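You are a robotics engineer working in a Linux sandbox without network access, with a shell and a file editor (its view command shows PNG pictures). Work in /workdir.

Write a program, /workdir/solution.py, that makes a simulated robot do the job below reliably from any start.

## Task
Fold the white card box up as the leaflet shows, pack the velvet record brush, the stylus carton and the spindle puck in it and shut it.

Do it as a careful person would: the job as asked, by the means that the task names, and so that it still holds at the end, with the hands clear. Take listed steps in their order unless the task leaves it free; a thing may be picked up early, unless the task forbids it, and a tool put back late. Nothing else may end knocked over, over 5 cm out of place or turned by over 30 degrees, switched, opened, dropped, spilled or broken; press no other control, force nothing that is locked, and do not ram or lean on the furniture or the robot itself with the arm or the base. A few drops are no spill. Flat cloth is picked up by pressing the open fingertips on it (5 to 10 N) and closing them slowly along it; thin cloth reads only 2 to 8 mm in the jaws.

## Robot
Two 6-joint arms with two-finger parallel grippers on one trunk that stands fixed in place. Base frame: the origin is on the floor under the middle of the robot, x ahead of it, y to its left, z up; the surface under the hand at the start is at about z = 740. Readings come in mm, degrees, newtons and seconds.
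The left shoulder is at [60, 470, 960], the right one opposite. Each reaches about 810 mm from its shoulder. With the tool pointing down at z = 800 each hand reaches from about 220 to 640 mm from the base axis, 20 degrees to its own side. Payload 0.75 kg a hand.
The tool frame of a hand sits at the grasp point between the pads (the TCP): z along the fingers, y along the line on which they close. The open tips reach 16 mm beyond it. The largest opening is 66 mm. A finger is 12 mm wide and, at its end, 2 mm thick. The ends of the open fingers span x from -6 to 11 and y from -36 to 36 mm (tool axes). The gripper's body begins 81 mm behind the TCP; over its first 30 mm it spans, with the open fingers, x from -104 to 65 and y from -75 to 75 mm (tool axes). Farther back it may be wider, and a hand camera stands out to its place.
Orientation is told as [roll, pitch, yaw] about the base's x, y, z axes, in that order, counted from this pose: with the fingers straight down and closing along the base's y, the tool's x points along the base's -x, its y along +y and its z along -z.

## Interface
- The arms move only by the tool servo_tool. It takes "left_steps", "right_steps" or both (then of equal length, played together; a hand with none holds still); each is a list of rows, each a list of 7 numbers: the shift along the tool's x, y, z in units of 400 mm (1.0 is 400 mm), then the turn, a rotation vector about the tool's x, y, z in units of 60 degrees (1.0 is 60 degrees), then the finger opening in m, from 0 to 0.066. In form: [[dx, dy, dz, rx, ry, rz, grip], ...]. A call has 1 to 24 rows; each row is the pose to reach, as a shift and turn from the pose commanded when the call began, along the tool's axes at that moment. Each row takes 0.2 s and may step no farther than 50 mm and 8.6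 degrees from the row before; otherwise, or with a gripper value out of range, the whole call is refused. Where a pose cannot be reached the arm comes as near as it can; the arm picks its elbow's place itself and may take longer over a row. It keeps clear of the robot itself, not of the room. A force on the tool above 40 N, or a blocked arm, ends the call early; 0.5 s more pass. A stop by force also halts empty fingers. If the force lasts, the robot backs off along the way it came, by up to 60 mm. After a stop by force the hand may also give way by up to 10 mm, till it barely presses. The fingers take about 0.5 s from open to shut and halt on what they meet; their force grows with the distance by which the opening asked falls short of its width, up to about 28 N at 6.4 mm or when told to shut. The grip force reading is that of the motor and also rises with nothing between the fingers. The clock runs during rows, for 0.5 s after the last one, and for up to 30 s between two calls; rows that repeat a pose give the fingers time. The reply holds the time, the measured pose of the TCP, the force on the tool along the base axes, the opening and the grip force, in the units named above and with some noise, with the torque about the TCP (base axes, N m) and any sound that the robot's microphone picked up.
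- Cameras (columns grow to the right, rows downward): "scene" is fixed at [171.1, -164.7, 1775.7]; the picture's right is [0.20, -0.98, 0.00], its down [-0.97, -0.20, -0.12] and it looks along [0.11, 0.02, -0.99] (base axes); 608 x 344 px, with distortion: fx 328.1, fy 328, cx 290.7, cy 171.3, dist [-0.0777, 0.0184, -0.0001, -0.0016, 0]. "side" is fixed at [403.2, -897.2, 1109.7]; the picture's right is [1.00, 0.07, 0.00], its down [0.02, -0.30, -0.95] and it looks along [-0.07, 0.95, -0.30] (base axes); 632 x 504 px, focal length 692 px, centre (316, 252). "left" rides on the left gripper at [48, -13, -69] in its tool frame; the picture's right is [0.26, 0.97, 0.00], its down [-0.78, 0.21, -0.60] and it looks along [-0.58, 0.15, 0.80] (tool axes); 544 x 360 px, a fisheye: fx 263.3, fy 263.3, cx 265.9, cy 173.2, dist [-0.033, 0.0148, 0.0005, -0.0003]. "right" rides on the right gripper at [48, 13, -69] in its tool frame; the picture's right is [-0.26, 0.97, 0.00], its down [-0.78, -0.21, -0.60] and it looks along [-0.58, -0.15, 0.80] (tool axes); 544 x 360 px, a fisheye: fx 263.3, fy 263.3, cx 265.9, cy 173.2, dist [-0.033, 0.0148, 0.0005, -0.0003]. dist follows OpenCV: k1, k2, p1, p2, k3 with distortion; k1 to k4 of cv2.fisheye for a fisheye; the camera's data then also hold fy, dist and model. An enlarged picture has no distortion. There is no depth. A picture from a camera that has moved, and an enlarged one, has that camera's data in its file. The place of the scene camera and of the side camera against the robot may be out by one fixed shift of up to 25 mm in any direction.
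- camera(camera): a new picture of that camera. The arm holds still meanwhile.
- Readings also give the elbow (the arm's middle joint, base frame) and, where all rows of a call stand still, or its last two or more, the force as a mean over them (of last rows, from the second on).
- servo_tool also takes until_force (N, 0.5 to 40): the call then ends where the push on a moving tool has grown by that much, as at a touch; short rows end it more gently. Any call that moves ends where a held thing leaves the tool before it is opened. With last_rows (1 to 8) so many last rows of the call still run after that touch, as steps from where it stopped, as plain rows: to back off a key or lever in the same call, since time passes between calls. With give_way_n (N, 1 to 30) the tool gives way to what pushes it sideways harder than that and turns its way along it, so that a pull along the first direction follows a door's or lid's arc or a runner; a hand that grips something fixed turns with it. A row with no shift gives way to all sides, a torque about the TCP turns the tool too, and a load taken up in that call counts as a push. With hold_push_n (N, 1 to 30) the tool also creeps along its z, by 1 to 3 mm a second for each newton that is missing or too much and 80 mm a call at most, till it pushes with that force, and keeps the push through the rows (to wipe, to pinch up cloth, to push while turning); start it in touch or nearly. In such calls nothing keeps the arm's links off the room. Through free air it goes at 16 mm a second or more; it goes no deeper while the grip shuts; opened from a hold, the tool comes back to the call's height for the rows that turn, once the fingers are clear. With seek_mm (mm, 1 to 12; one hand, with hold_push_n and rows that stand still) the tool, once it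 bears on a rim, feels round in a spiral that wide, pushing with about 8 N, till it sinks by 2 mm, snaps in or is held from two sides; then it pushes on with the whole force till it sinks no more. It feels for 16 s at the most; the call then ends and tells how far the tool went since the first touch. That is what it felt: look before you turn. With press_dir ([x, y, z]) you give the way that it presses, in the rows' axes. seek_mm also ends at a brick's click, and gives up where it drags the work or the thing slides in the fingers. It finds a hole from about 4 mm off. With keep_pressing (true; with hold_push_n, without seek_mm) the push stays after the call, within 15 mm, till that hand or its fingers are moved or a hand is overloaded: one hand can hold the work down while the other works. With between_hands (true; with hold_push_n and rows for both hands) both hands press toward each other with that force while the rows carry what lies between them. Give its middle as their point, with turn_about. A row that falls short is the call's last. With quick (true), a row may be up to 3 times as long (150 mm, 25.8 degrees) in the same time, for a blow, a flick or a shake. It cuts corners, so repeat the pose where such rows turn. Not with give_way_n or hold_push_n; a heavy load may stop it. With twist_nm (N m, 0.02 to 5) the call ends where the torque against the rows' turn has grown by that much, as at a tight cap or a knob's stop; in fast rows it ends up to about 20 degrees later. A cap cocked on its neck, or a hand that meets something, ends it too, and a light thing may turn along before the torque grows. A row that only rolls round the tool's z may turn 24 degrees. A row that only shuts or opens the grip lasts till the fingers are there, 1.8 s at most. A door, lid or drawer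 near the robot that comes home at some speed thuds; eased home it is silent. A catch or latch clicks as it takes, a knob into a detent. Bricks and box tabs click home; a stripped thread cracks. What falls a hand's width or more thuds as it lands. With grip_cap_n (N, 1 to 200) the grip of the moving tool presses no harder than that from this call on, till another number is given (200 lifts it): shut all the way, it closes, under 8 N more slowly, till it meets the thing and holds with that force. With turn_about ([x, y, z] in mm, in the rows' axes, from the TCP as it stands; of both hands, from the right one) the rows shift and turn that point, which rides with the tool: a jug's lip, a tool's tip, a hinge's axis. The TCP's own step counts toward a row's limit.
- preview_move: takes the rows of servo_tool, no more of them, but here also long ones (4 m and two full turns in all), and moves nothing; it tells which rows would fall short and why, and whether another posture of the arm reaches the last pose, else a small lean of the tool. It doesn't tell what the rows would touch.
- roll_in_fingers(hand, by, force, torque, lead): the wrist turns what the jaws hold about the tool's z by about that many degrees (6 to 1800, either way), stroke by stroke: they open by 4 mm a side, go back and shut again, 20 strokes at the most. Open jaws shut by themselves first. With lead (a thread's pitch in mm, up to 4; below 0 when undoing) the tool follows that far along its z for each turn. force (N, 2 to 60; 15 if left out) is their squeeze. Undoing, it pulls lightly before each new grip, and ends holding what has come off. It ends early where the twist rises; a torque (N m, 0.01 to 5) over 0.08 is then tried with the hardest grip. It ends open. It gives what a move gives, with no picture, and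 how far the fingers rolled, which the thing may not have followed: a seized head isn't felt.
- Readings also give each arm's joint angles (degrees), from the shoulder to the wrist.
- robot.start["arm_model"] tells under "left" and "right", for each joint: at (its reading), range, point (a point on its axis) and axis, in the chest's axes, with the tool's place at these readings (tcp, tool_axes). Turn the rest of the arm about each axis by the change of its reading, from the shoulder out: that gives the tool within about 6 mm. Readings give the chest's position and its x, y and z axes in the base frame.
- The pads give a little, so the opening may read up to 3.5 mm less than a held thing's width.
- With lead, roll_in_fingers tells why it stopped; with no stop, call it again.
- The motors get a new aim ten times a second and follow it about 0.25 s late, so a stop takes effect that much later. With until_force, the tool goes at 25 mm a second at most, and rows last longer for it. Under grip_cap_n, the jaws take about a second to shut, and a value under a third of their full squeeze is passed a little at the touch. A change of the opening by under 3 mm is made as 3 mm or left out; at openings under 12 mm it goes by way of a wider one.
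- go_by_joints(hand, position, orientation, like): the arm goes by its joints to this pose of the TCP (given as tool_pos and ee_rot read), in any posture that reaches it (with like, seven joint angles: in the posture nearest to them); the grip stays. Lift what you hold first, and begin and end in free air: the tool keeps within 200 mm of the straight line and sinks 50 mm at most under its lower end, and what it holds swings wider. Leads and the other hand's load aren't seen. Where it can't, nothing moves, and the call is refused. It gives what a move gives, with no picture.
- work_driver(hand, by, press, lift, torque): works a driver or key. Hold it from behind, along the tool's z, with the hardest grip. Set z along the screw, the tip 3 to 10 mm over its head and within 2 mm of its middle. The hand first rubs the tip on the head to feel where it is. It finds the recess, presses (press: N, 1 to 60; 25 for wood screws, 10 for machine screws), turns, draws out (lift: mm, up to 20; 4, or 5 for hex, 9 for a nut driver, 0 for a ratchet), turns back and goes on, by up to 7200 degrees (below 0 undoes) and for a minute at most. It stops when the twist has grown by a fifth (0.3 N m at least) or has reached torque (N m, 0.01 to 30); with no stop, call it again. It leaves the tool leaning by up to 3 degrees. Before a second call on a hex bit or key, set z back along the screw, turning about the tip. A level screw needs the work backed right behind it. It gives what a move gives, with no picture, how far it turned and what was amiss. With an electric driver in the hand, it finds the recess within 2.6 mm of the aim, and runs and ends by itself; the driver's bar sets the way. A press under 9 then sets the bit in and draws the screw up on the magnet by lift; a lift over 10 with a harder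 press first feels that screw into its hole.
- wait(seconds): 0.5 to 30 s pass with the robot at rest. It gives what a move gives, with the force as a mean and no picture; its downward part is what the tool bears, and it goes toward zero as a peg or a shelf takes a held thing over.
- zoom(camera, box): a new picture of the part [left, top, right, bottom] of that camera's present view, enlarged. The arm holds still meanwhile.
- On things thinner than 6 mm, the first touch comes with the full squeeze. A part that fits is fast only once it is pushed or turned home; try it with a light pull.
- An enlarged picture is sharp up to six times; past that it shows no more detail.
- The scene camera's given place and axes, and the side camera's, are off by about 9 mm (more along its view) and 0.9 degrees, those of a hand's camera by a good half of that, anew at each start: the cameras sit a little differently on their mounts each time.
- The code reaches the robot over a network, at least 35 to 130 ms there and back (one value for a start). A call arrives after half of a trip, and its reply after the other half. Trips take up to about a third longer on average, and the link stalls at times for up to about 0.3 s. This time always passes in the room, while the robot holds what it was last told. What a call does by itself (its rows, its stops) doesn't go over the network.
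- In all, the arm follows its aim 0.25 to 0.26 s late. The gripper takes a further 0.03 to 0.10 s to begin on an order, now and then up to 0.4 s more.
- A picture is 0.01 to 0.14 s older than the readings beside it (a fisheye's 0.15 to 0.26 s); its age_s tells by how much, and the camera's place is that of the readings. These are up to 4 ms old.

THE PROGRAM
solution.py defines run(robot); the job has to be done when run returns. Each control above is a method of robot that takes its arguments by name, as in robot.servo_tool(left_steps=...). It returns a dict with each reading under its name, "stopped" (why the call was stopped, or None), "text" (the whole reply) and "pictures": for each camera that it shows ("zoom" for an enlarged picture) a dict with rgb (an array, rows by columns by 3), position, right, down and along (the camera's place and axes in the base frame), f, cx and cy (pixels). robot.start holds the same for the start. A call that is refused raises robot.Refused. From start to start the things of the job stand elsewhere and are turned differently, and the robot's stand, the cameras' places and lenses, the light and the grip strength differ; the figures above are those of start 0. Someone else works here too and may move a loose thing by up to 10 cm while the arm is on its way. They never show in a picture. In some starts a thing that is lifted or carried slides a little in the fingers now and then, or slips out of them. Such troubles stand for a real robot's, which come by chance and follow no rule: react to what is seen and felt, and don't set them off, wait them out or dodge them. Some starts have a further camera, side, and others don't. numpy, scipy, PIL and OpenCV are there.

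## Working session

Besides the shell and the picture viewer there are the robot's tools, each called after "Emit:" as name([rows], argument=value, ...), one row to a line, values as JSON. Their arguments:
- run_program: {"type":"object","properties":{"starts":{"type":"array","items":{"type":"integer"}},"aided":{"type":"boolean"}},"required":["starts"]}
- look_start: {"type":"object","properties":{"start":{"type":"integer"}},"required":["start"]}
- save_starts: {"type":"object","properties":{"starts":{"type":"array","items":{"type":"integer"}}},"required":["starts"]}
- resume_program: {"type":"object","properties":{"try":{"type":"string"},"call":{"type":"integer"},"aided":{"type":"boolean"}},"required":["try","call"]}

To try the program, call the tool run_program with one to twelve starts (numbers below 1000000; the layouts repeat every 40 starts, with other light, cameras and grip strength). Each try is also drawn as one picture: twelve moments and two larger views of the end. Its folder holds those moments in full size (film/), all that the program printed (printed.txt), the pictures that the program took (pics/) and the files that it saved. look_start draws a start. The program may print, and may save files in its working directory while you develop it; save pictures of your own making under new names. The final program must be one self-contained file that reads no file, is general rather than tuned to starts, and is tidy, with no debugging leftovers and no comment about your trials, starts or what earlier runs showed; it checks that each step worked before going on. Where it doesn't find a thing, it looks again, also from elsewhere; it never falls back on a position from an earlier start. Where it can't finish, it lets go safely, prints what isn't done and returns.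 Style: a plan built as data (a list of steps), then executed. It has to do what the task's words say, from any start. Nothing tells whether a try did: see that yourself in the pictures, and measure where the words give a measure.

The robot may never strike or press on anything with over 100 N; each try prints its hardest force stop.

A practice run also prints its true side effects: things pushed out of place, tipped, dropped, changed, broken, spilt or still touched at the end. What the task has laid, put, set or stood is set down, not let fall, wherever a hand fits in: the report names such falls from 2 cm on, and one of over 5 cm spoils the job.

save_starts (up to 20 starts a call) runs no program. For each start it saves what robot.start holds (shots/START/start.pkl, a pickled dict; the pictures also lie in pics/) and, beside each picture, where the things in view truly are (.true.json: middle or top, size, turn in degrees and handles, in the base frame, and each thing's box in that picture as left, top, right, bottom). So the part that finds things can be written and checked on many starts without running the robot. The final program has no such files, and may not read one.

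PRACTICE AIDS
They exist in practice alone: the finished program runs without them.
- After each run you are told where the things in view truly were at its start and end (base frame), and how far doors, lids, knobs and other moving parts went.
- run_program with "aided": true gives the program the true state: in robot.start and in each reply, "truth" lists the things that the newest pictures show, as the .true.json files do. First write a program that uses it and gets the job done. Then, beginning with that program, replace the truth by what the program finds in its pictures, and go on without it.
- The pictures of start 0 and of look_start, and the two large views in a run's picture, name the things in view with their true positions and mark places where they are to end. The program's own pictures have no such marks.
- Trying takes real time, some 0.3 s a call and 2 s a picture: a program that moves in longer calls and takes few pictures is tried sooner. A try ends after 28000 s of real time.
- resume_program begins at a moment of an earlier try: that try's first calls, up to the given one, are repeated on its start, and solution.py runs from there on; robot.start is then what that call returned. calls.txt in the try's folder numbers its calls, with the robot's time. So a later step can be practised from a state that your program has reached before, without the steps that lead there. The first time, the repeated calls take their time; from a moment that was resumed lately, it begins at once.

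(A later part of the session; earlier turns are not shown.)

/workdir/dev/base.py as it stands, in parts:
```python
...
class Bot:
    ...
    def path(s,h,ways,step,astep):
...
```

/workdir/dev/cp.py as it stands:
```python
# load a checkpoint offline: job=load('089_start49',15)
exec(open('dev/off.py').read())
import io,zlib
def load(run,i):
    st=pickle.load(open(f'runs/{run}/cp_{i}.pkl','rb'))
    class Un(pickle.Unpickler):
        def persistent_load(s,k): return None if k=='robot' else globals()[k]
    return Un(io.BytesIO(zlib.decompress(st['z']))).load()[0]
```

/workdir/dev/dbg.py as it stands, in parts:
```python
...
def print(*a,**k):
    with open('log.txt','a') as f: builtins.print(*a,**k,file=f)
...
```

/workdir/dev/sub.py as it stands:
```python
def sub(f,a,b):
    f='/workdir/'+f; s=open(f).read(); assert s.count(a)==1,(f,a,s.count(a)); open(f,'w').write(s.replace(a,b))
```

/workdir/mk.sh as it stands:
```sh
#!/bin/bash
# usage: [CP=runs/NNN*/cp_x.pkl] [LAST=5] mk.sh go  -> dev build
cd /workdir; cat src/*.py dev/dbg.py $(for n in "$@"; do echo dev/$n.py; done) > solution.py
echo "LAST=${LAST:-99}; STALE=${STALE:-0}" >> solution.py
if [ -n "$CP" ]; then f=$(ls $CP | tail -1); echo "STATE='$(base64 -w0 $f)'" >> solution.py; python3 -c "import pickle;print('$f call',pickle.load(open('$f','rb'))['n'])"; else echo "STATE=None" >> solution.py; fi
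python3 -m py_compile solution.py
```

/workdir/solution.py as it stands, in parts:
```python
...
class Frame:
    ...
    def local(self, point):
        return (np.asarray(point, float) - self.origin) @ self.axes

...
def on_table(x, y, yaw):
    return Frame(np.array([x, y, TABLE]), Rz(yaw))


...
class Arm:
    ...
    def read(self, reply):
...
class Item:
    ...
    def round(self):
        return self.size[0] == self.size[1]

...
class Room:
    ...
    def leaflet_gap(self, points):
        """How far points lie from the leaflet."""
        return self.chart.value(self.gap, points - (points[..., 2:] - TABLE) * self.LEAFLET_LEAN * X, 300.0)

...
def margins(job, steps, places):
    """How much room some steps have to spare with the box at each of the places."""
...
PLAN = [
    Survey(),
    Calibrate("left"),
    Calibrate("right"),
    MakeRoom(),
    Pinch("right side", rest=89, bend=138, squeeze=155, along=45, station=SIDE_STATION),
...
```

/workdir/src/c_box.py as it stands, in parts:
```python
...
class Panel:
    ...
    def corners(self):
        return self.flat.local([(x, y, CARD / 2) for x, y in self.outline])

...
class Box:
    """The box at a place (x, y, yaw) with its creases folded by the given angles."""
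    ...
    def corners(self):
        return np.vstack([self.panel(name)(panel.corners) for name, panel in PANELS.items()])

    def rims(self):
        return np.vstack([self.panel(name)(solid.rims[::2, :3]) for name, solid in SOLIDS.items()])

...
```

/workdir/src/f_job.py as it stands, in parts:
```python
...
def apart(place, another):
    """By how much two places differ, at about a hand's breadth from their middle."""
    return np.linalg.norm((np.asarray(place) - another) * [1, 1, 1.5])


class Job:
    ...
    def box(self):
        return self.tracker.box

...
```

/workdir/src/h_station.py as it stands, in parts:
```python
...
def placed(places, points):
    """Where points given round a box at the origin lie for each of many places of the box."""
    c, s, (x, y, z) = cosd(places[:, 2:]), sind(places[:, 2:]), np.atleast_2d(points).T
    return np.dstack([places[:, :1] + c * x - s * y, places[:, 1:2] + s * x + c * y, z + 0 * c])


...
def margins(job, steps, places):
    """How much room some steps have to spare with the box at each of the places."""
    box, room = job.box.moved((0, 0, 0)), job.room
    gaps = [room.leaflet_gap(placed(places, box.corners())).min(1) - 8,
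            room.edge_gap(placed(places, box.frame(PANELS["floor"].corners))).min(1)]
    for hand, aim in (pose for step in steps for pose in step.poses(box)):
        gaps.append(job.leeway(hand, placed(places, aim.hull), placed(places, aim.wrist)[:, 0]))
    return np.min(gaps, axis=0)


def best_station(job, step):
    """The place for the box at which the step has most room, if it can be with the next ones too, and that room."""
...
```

```bash
cd /workdir && grep -o "leaflet[=':]* *([^)]*)" runs/105_start30/log.txt runs/111_start{70,150,270,350}/log.txt; python3 - <<'E'
import json
for s in (110,190,230,310,390,150,270,350):
    d=json.load(open(f'shots/{s}/pics/000_scene.json')); t=json.load(open(f'shots/{s}/pics/000_scene.true.json'))
    t=t if isinstance(t,list) else t.get('things',t)
    print(s,d.get('position'),[ {k:v for k,v in x.items()} for x in t if 'leaflet' in x['name']])
E
```

```text
runs/105_start30/log.txt:leaflet=(624,148,873,-99,0)
runs/105_start30/log.txt:leaflet': (625, 148, 873, -99, 0)
runs/111_start70/log.txt:leaflet=(624,148,873,-99,0)
runs/111_start70/log.txt:leaflet=(633,150,873,-97,0)
runs/111_start70/log.txt:leaflet': (633, 150, 873, -97, 0)
runs/111_start150/log.txt:leaflet=(624,148,873,-99,0)
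runs/111_start150/log.txt:leaflet=(636,151,873,-96,0)
runs/111_start150/log.txt:leaflet': (636, 151, 873, -96, 0)
runs/111_start270/log.txt:leaflet=(624,148,873,-99,0)
runs/111_start270/log.txt:leaflet=(632,150,873,-97,0)
runs/111_start270/log.txt:leaflet': (632, 150, 873, -97, 0)
runs/111_start350/log.txt:leaflet=(624,148,873,-99,0)
runs/111_start350/log.txt:leaflet=(637,150,873,-96,0)
runs/111_start350/log.txt:leaflet': (637, 150, 873, -96, 0)
110 [233.6, 311.3, 2098.6] [{'name': 'box leaflet', 'centre': [624.0, 148.0, 873.0], 'size': [420.0, 193.0, 265.0], 'yaw': -99.0, 'tilt': 0, 'foot_top_z': [740.0, 1005.0], 'box': [87, 24, 224, 206]}]
190 [114.3, 103.7, 1737.2] [{'name': 'box leaflet', 'centre': [624.0, 148.0, 873.0], 'size': [420.0, 193.0, 265.0], 'yaw': -99.0, 'tilt': 0, 'foot_top_z': [740.0, 1005.0], 'box': [267, -20, 446, 130]}]
230 [169.4, 87.3, 1745.1] [{'name': 'box leaflet', 'centre': [624.0, 148.0, 873.0], 'size': [420.0, 193.0, 265.0], 'yaw': -99.0, 'tilt': 0, 'foot_top_z': [740.0, 1005.0], 'box': [163, -18, 336, 56]}]
310 [136.5, 262.4, 1740.3] [{'name': 'box leaflet', 'centre': [624.0, 148.0, 873.0], 'size': [420.0, 193.0, 265.0], 'yaw': -99.0, 'tilt': 0, 'foot_top_z': [740.0, 1005.0], 'box': [58, -19, 287, 166]}]
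390 [106.8, 120.7, 1737.0] [{'name': 'box leaflet', 'centre': [624.0, 148.0, 873.0], 'size': [420.0, 193.0, 265.0], 'yaw': -99.0, 'tilt': 0, 'foot_top_z': [740.0, 1005.0], 'box': [250, -20, 437, 129]}]
150 [689.8, 1090.1, 1561.8] [{'name': 'box leaflet', 'centre': [624.0, 148.0, 873.0], 'size': [420.0, 193.0, 265.0], 'yaw': -99.0, 'tilt': 0, 'foot_top_z': [740.0, 1005.0], 'box': [122, 102, 215, 295]}]
270 [760.5, 1073.7, 1535.6] [{'name': 'box leaflet', 'centre': [624.0, 148.0, 873.0], 'size': [420.0, 193.0, 265.0], 'yaw': -99.0, 'tilt': 0, 'foot_top_z': [740.0, 1005.0], 'box': [131, 103, 227, 293]}]
350 [-65.5, 445.4, 2023.6] [{'name': 'box leaflet', 'centre': [624.0, 148.0, 873.0], 'size': [420.0, 193.0, 265.0], 'yaw': -99.0, 'tilt': 0, 'foot_top_z': [740.0, 1005.0], 'box': [117, 2, 285, 160]}]
```

```bash
cd /workdir && cat src/*.py > solution.py; cat > dev/t43.py <<'E'
exec(open('dev/cp.py').read())
F=on_table(624,148,-99); P=F(np.array([(a,-96.5,0) for a in (210,190,150,100,0,-100,-190)])); print(P[:,:2].round().tolist())
for run in ('105_start30','111_start70','111_start150','111_start270','111_start350'):
    job=load(run,3); print(run,job.room.leaflet_gap(P))
    for i in range(4,16):
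        job=load(run,i); b=job.box; c=b.corners(); l=F.local(c); ok=abs(l[:,0])<215
        print('   ',i,b.place.round(),'est',job.room.leaflet_gap(c).min().round(),'rims',job.room.leaflet_gap(b.rims()).min().round(),'margin',margins(job,[PLAN[i]],b.place[None]).round(),end=';' if i%3 else '\n')
E
python3 dev/t43.py; grep -n "def corners" -A22 src/c_box.py
```

```text
[[496.0, -44.0], [499.0, -25.0], [505.0, 15.0], [513.0, 64.0], [529.0, 163.0], [544.0, 262.0], [558.0, 351.0]]
105_start30 [-3.4  -9.12 -8.25 -8.56 -7.28 -7.31 -6.38]
    4 [341.  81.   7.] est 17.0 rims 20.0 margin [9.];    5 [400.  60.  -3.] est 2.0 rims 1.0 margin [-8.];    6 [377.  -5.  -0.] est 21.0 rims 22.0 margin [9.]
    7 [387.   0.   4.] est 25.0 rims 17.0 margin [10.];    8 [381.   3.   8.] est 26.0 rims 20.0 margin [10.];    9 [387.  74.  -1.] est 21.0 rims 20.0 margin [3.]
    10 [392.   9.   2.] est 18.0 rims 12.0 margin [10.];    11 [392.   9.   3.] est 20.0 rims 12.0 margin [12.];    12 [383.   6.   6.] est 25.0 rims 19.0 margin [17.]
    13 [401.   0.  -2.] est 19.0 rims 7.0 margin [11.];    14 [401.  -3.  -2.] est 18.0 rims 7.0 margin [10.];    15 [401.  -5.  -2.] est 17.0 rims 6.0 margin [9.]
111_start70 [ 8.94  1.12 -4.22 -3.   -3.66 -4.31 -3.47]
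    4 [351.  80.   9.] est 22.0 rims 25.0 margin [14.];    5 [404.  73.  -2.] est 6.0 rims 6.0 margin [-3.];    6 [388.   1.   0.] est 17.0 rims 18.0 margin [5.]
    7 [387.   0.   0.] est 18.0 rims 19.0 margin [1.];    8 [385.   6.   7.] est 32.0 rims 25.0 margin [10.];    9 [411.   2.   7.] est 17.0 rims -2.0 margin [4.]
    10 [410.   2.   7.] est 17.0 rims 1.0 margin [9.];    11 [408.   4.   7.] est 16.0 rims 1.0 margin [8.];    12 [403.   9.   9.] est 13.0 rims 6.0 margin [5.]
    13 [402.   4.  -2.] est 23.0 rims 14.0 margin [13.];    14 [403.   3.  -2.] est 23.0 rims 13.0 margin [15.];    15 [404.   2.  -2.] est 20.0 rims 12.0 margin [8.]
111_start150 [ 5.16 -3.94 -6.83 -6.   -6.57 -6.44 -6.26]
    4 [331.  96.   4.] est 47.0 rims 50.0 margin [35.];    5 [401.  65.  -2.] est 7.0 rims 7.0 margin [-5.];    6 [382.  -5.   0.] est 20.0 rims 21.0 margin [9.]
    7 [392.   5.   5.] est 27.0 rims 17.0 margin [17.];    8 [388.   0.   7.] est 28.0 rims 19.0 margin [6.];    9 [416. -10.   8.] est 16.0 rims -10.0 margin [6.]
    10 [415.  -7.   8.] est 17.0 rims -9.0 margin [9.];    11 [414.  -7.   9.] est 15.0 rims -9.0 margin [7.];    12 [406.  -6.  10.] est 14.0 rims -1.0 margin [6.]
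    13 [415.   4.  -0.] est 12.0 rims -5.0 margin [4.];    14 [403.  -1.   2.] est 26.0 rims 9.0 margin [18.];    15 [405.  -3.   1.] est 22.0 rims 8.0 margin [11.]
111_start270 [ 8.94  1.12 -3.43 -3.   -3.66 -4.31 -6.26]
    4 [338.  79.   5.] est 34.0 rims 37.0 margin [26.];    5 [402.  61.  -2.] est 4.0 rims 5.0 margin [-9.];    6 [381.   5.  -0.] est 22.0 rims 25.0 margin [7.]
    7 [389.   5.   4.] est 26.0 rims 24.0 margin [13.];    8 [390.   2.   8.] est 29.0 rims 21.0 margin [7.];    9 [411.  -1.   7.] est 18.0 rims -1.0 margin [4.]
    10 [408.   1.   7.] est 18.0 rims 3.0 margin [10.];    11 [408.   2.   7.] est 17.0 rims 3.0 margin [9.];    12 [402.   5.   9.] est 16.0 rims 7.0 margin [8.]
    13 [399.   4.  -2.] est 27.0 rims 17.0 margin [10.];    14 [398.  -9.  -1.] est 26.0 rims 17.0 margin [18.];    15 [400. -10.  -2.] est 23.0 rims 16.0 margin [15.]
111_start350 [ 5.94 -3.94 -4.22 -3.56 -4.28 -5.03 -6.26]
    4 [352.  74.   9.] est 9.0 rims 12.0 margin [1.];    5 [400.  63.  -1.] est 9.0 rims 3.0 margin [-4.];    6 [383.   1.   0.] est 18.0 rims 21.0 margin [6.]
    7 [389.   4.   5.] est 23.0 rims 20.0 margin [14.];    8 [388.   2.   8.] est 29.0 rims 20.0 margin [7.];    9 [418.  -7.   8.] est 16.0 rims -11.0 margin [7.]
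    10 [415.  -7.   8.] est 18.0 rims -9.0 margin [10.];    11 [415.  -5.   9.] est 16.0 rims -9.0 margin [8.];    12 [406.  -4.  12.] est 13.0 rims -2.0 margin [5.]
    13 [403.   5.  -1.] est 23.0 rims 10.0 margin [10.];    14 [402.   0.  -0.] est 24.0 rims 11.0 margin [16.];    15 [403.  -7.  -1.] est 22.0 rims 10.0 margin [14.]
22:    def corners(self):
23-        return self.flat.local([(x, y, CARD / 2) for x, y in self.outline])
24-
25-    @cached_property
26-    def length(self):
27-        return self.corners[:, 0].max()
28-
29-
30-def mirrored(outline, sx=-1, sy=1):
31-    return [(sx * x, sy * y) for x, y in outline][::sx * sy]
32-
33-
34-def both_halves(outline):
35-    return outline + mirrored(outline)
36-
37-
38-SIDE = [(86.6, -79.1), (140, -79.1), (140, 79.1), (86.6, 79.1)]
39-EAR = [(89.8, 78.2), (137.8, 78.2), (137.8, 119), (127.7, 138.6), (89.8, 138.6)]
40-TAB = [(32, -196.5), (62.5, -196.5), (65, -193.4), (29.5, -193.4)]
41-WING = [(82, 141.5), (92, 143.5), (101, 150), (109, 159), (118, 173.5), (127.3, 191), (127.3, 264.3), (82, 281.4)]
42-PANELS = {
43-    "floor": Panel(None, (0, 0), 0, both_halves([(86.6, -81.6), (86.6, 81.6)])),
44-    "right side": Panel("floor", (86.6, 0), 0, SIDE),
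--
141:    def corners(self):
142-        return np.vstack([self.panel(name)(panel.corners) for name, panel in PANELS.items()])
143-
144-    def rims(self):
145-        return np.vstack([self.panel(name)(solid.rims[::2, :3]) for name, solid in SOLIDS.items()])
146-
147-    def strike(self, origin, rays):
148-        """How far each ray goes before it meets the box, and how light the card is there."""
149-        nearest, light = np.full(len(rays), np.inf), np.zeros(len(rays))
150-        for name, solid in SOLIDS.items():
151-            panel = self.panel(name)
152-            far, there = solid.strike(panel.local(origin), rays @ panel.axes, panel.axes[2], self.gape < 38)
153-            light = np.where(far < nearest, there, light)
154-            nearest = np.minimum(far, nearest)
155-        return nearest, light
156-
```

```bash
cd /workdir && cat > dev/t44.py <<'E'
exec(open('dev/cp.py').read())
old=Box.corners
def new(s): return np.vstack([old(s),s.rims()[::3]])
import os
runs=[os.path.basename(os.path.dirname(f)) for f in sorted(glob.glob('runs/09[3-9]*/cp_19.pkl')+glob.glob('runs/1*/cp_19.pkl'))]
print(len(runs))
for run in runs:
    if not os.path.exists(f'runs/{run}/cp_3.pkl'): continue
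    try: job=load(run,3)
    except Exception as e: print(run,'x'); continue
    g=job.room.leaflet_gap(np.array([[500.,y,740] for y in range(-100,300,10)])).min()
    if g>45: continue
    o=f'{run} g{g:.0f} n{len(job.box.rims())}'
    for i in range(4,17):
        job=load(run,i-1); Box.corners=old; a,sa=best_station(job,PLAN[i]); Box.corners=new; t=time.time(); b,sb=best_station(job,PLAN[i]); t=time.time()-t
        if apart(a,b)>1: o+=f'\n    {i}: {a}{sa:.0f} -> {b}{sb:.0f} {t:.1f}s'
    print(o)
E
python3 dev/t44.py
```

```text
56
093_start126 g44 n941
093_start128 g37 n941
094_start137 g36 n941
097_start166 g45 n941
097_start168 g34 n941
103_start29 g28 n941
    4: [376.  70.  15.]12 -> [368.  82.   9.]13 0.5s
    5: [428.  78.  18.]13 -> [424.  78.  15.]11 0.4s
105_start30 g-11 n941
    5: [400.  62.   0.]-3 -> [396.  66.  -3.]-3 0.5s
    7: [396.  -2.   6.]12 -> [384.  -6.   6.]12 0.6s
    10: [392.   2.   3.]12 -> [384.   2.   3.]13 0.8s
    11: [392.   2.   3.]12 -> [384.   2.   3.]13 1.1s
    12: [392.   2.   6.]12 -> [384.  -6.   6.]12 0.9s
    13: [396.   2.  -3.]11 -> [388.   2.  -6.]14 0.8s
    14: [400.   2.   3.]15 -> [388.   2.  -3.]12 0.9s
    15: [396.   2.   3.]13 -> [388.   2.  -3.]12 1.0s
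    16: [396.   2.   3.]13 -> [388.   2.  -3.]12 0.7s
105_start69 g25 n941
    4: [368.  70.  15.]14 -> [364.  70.  12.]14 0.7s
    5: [428.  78.  18.]13 -> [424.  54.  21.]10 0.6s
    9: [440.   6.  15.]10 -> [440.   2.  15.]10 0.8s
105_start72 g-1 n941
    7: [400.  14.   0.]13 -> [396.   6.   0.]9 0.7s
    9: [404.  -2.   0.]17 -> [392.   2.  -3.]13 0.6s
    10: [404.  -2.   0.]20 -> [392.   2.  -3.]17 0.7s
    11: [404.  -2.   0.]20 -> [392.   2.  -3.]17 1.0s
    12: [404.   2.   0.]10 -> [392.  10.  -3.]11 0.8s
    13: [400.   2.  -3.]15 -> [396.   2.  -3.]11 0.7s
    14: [400.   2.   3.]26 -> [396.   2.   0.]12 0.7s
    15: [396.   2.   3.]13 -> [396.   2.   0.]12 0.8s
    16: [396.   2.   3.]13 -> [396.   2.   0.]12 0.5s
111_start150 g-5 n941
    5: [400.  70.   0.]-0 -> [396.  70.  -3.]-2 0.6s
    7: [400.   2.   6.]13 -> [392.  -2.   3.]12 0.6s
    9: [420. -10.   9.]7 -> [388.  70.  -3.]8 0.4s
    10: [400.   2.   6.]13 -> [392.  -2.   3.]12 0.8s
    11: [400.   2.   6.]13 -> [392.  -2.   3.]12 0.7s
    12: [392.   2.   6.]14 -> [388.   2.   6.]13 0.8s
    13: [400.   2.  -3.]13 -> [392.   2.  -6.]13 0.4s
    14: [400.   2.   3.]19 -> [392.   2.   0.]13 0.8s
    15: [396.   2.   3.]13 -> [392.   2.   0.]13 0.6s
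    16: [396.   2.   3.]13 -> [392.   2.   0.]13 0.6s
111_start229 g34 n941
111_start270 g-1 n941
    5: [400.  66.   0.]-2 -> [396.  70.  -3.]-2 0.4s
    7: [396.   2.   6.]15 -> [392.   6.   3.]12 0.8s
    9: [412.   2.   6.]7 -> [396.  58.   0.]9 0.9s
    10: [396.   6.   3.]12 -> [392.   2.   3.]15 1.0s
    11: [396.   6.   3.]12 -> [392.   2.   3.]15 1.2s
    12: [396.   6.   6.]13 -> [392.   2.   6.]12 0.9s
    13: [400.   2.  -3.]15 -> [396.   2.  -3.]11 0.4s
    14: [400.   2.   3.]24 -> [396.   2.   0.]12 1.0s
    15: [396.   2.   3.]13 -> [396.   2.   0.]12 0.6s
    16: [396.   2.   3.]13 -> [396.   2.   0.]12 0.7s
111_start350 g-5 n941
    5: [400.  66.   0.]-1 -> [396.  70.  -3.]-2 0.4s
    7: [396.   2.   6.]12 -> [388.   2.   6.]13 0.5s
    9: [420.  -6.   9.]7 -> [396.  66.   0.]7 0.6s
    10: [400.   2.   6.]15 -> [392.   2.   3.]12 0.8s
    11: [400.   2.   6.]15 -> [392.   2.   3.]12 1.0s
    12: [392.   2.   6.]15 -> [388.   2.   6.]13 0.8s
    13: [400.   2.  -3.]15 -> [392.   2.  -6.]15 0.4s
    14: [400.   2.   3.]21 -> [392.   2.   0.]13 0.8s
    15: [396.   2.   3.]13 -> [392.   2.   0.]13 0.8s
    16: [396.   2.   3.]13 -> [392.   2.   0.]13 0.6s
111_start70 g-1 n941
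    7: [396.   6.   3.]12 -> [392.   2.   3.]13 0.6s
    9: [412.   2.   6.]7 -> [396.  50.   0.]9 0.4s
    10: [396.   6.   3.]12 -> [392.   2.   3.]15 0.7s
    11: [396.   6.   3.]12 -> [392.   2.   3.]15 0.7s
    12: [396.   2.   6.]13 -> [392.   2.   6.]12 0.8s
    13: [400.   2.  -3.]15 -> [396.   2.  -3.]11 0.4s
    14: [400.   2.   3.]24 -> [396.   2.   0.]12 0.7s
    15: [396.   2.   3.]13 -> [396.   2.   0.]12 0.7s
    16: [396.   2.   3.]13 -> [396.   2.   0.]12 0.5s
```

```bash
cd /workdir && grep -n "corners()" src/*.py; cat > /tmp/e.py <<'E'
exec(open('dev/sub.py').read())
sub('src/h_station.py','room.leaflet_gap(placed(places, box.corners())).min(1) - 8,','room.leaflet_gap(placed(places, np.vstack([box.corners(), box.rims()[::3]]))).min(1) - 8,')
E
python3 /tmp/e.py; ./mk.sh go; cat dev/fin.py
```

```text
src/h_station.py:27:    gaps = [room.leaflet_gap(placed(places, box.corners())).min(1) - 8,
import glob,re,ast,sys
keys='RS LS RFE LFE RBE LBE FW WT IW BW LID RW LW FL'.split()
print('     ',' '.join(f'{k:>5}' for k in keys))
for d in sorted(glob.glob(f'runs/{sys.argv[1]}_start*')):
    t=open(d+'/log.txt').read()
    m=re.search(r"ALL DONE.*?(\{.*\})",t)
    if not m: print(d,'-'); continue
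    T=ast.literal_eval(m[1])
    print(d[-3:],' ',' '.join(f'{T.get(k,0):5.1f}' for k in keys), T['box'], [T[k][2] for k in('brush','carton','puck')])
```

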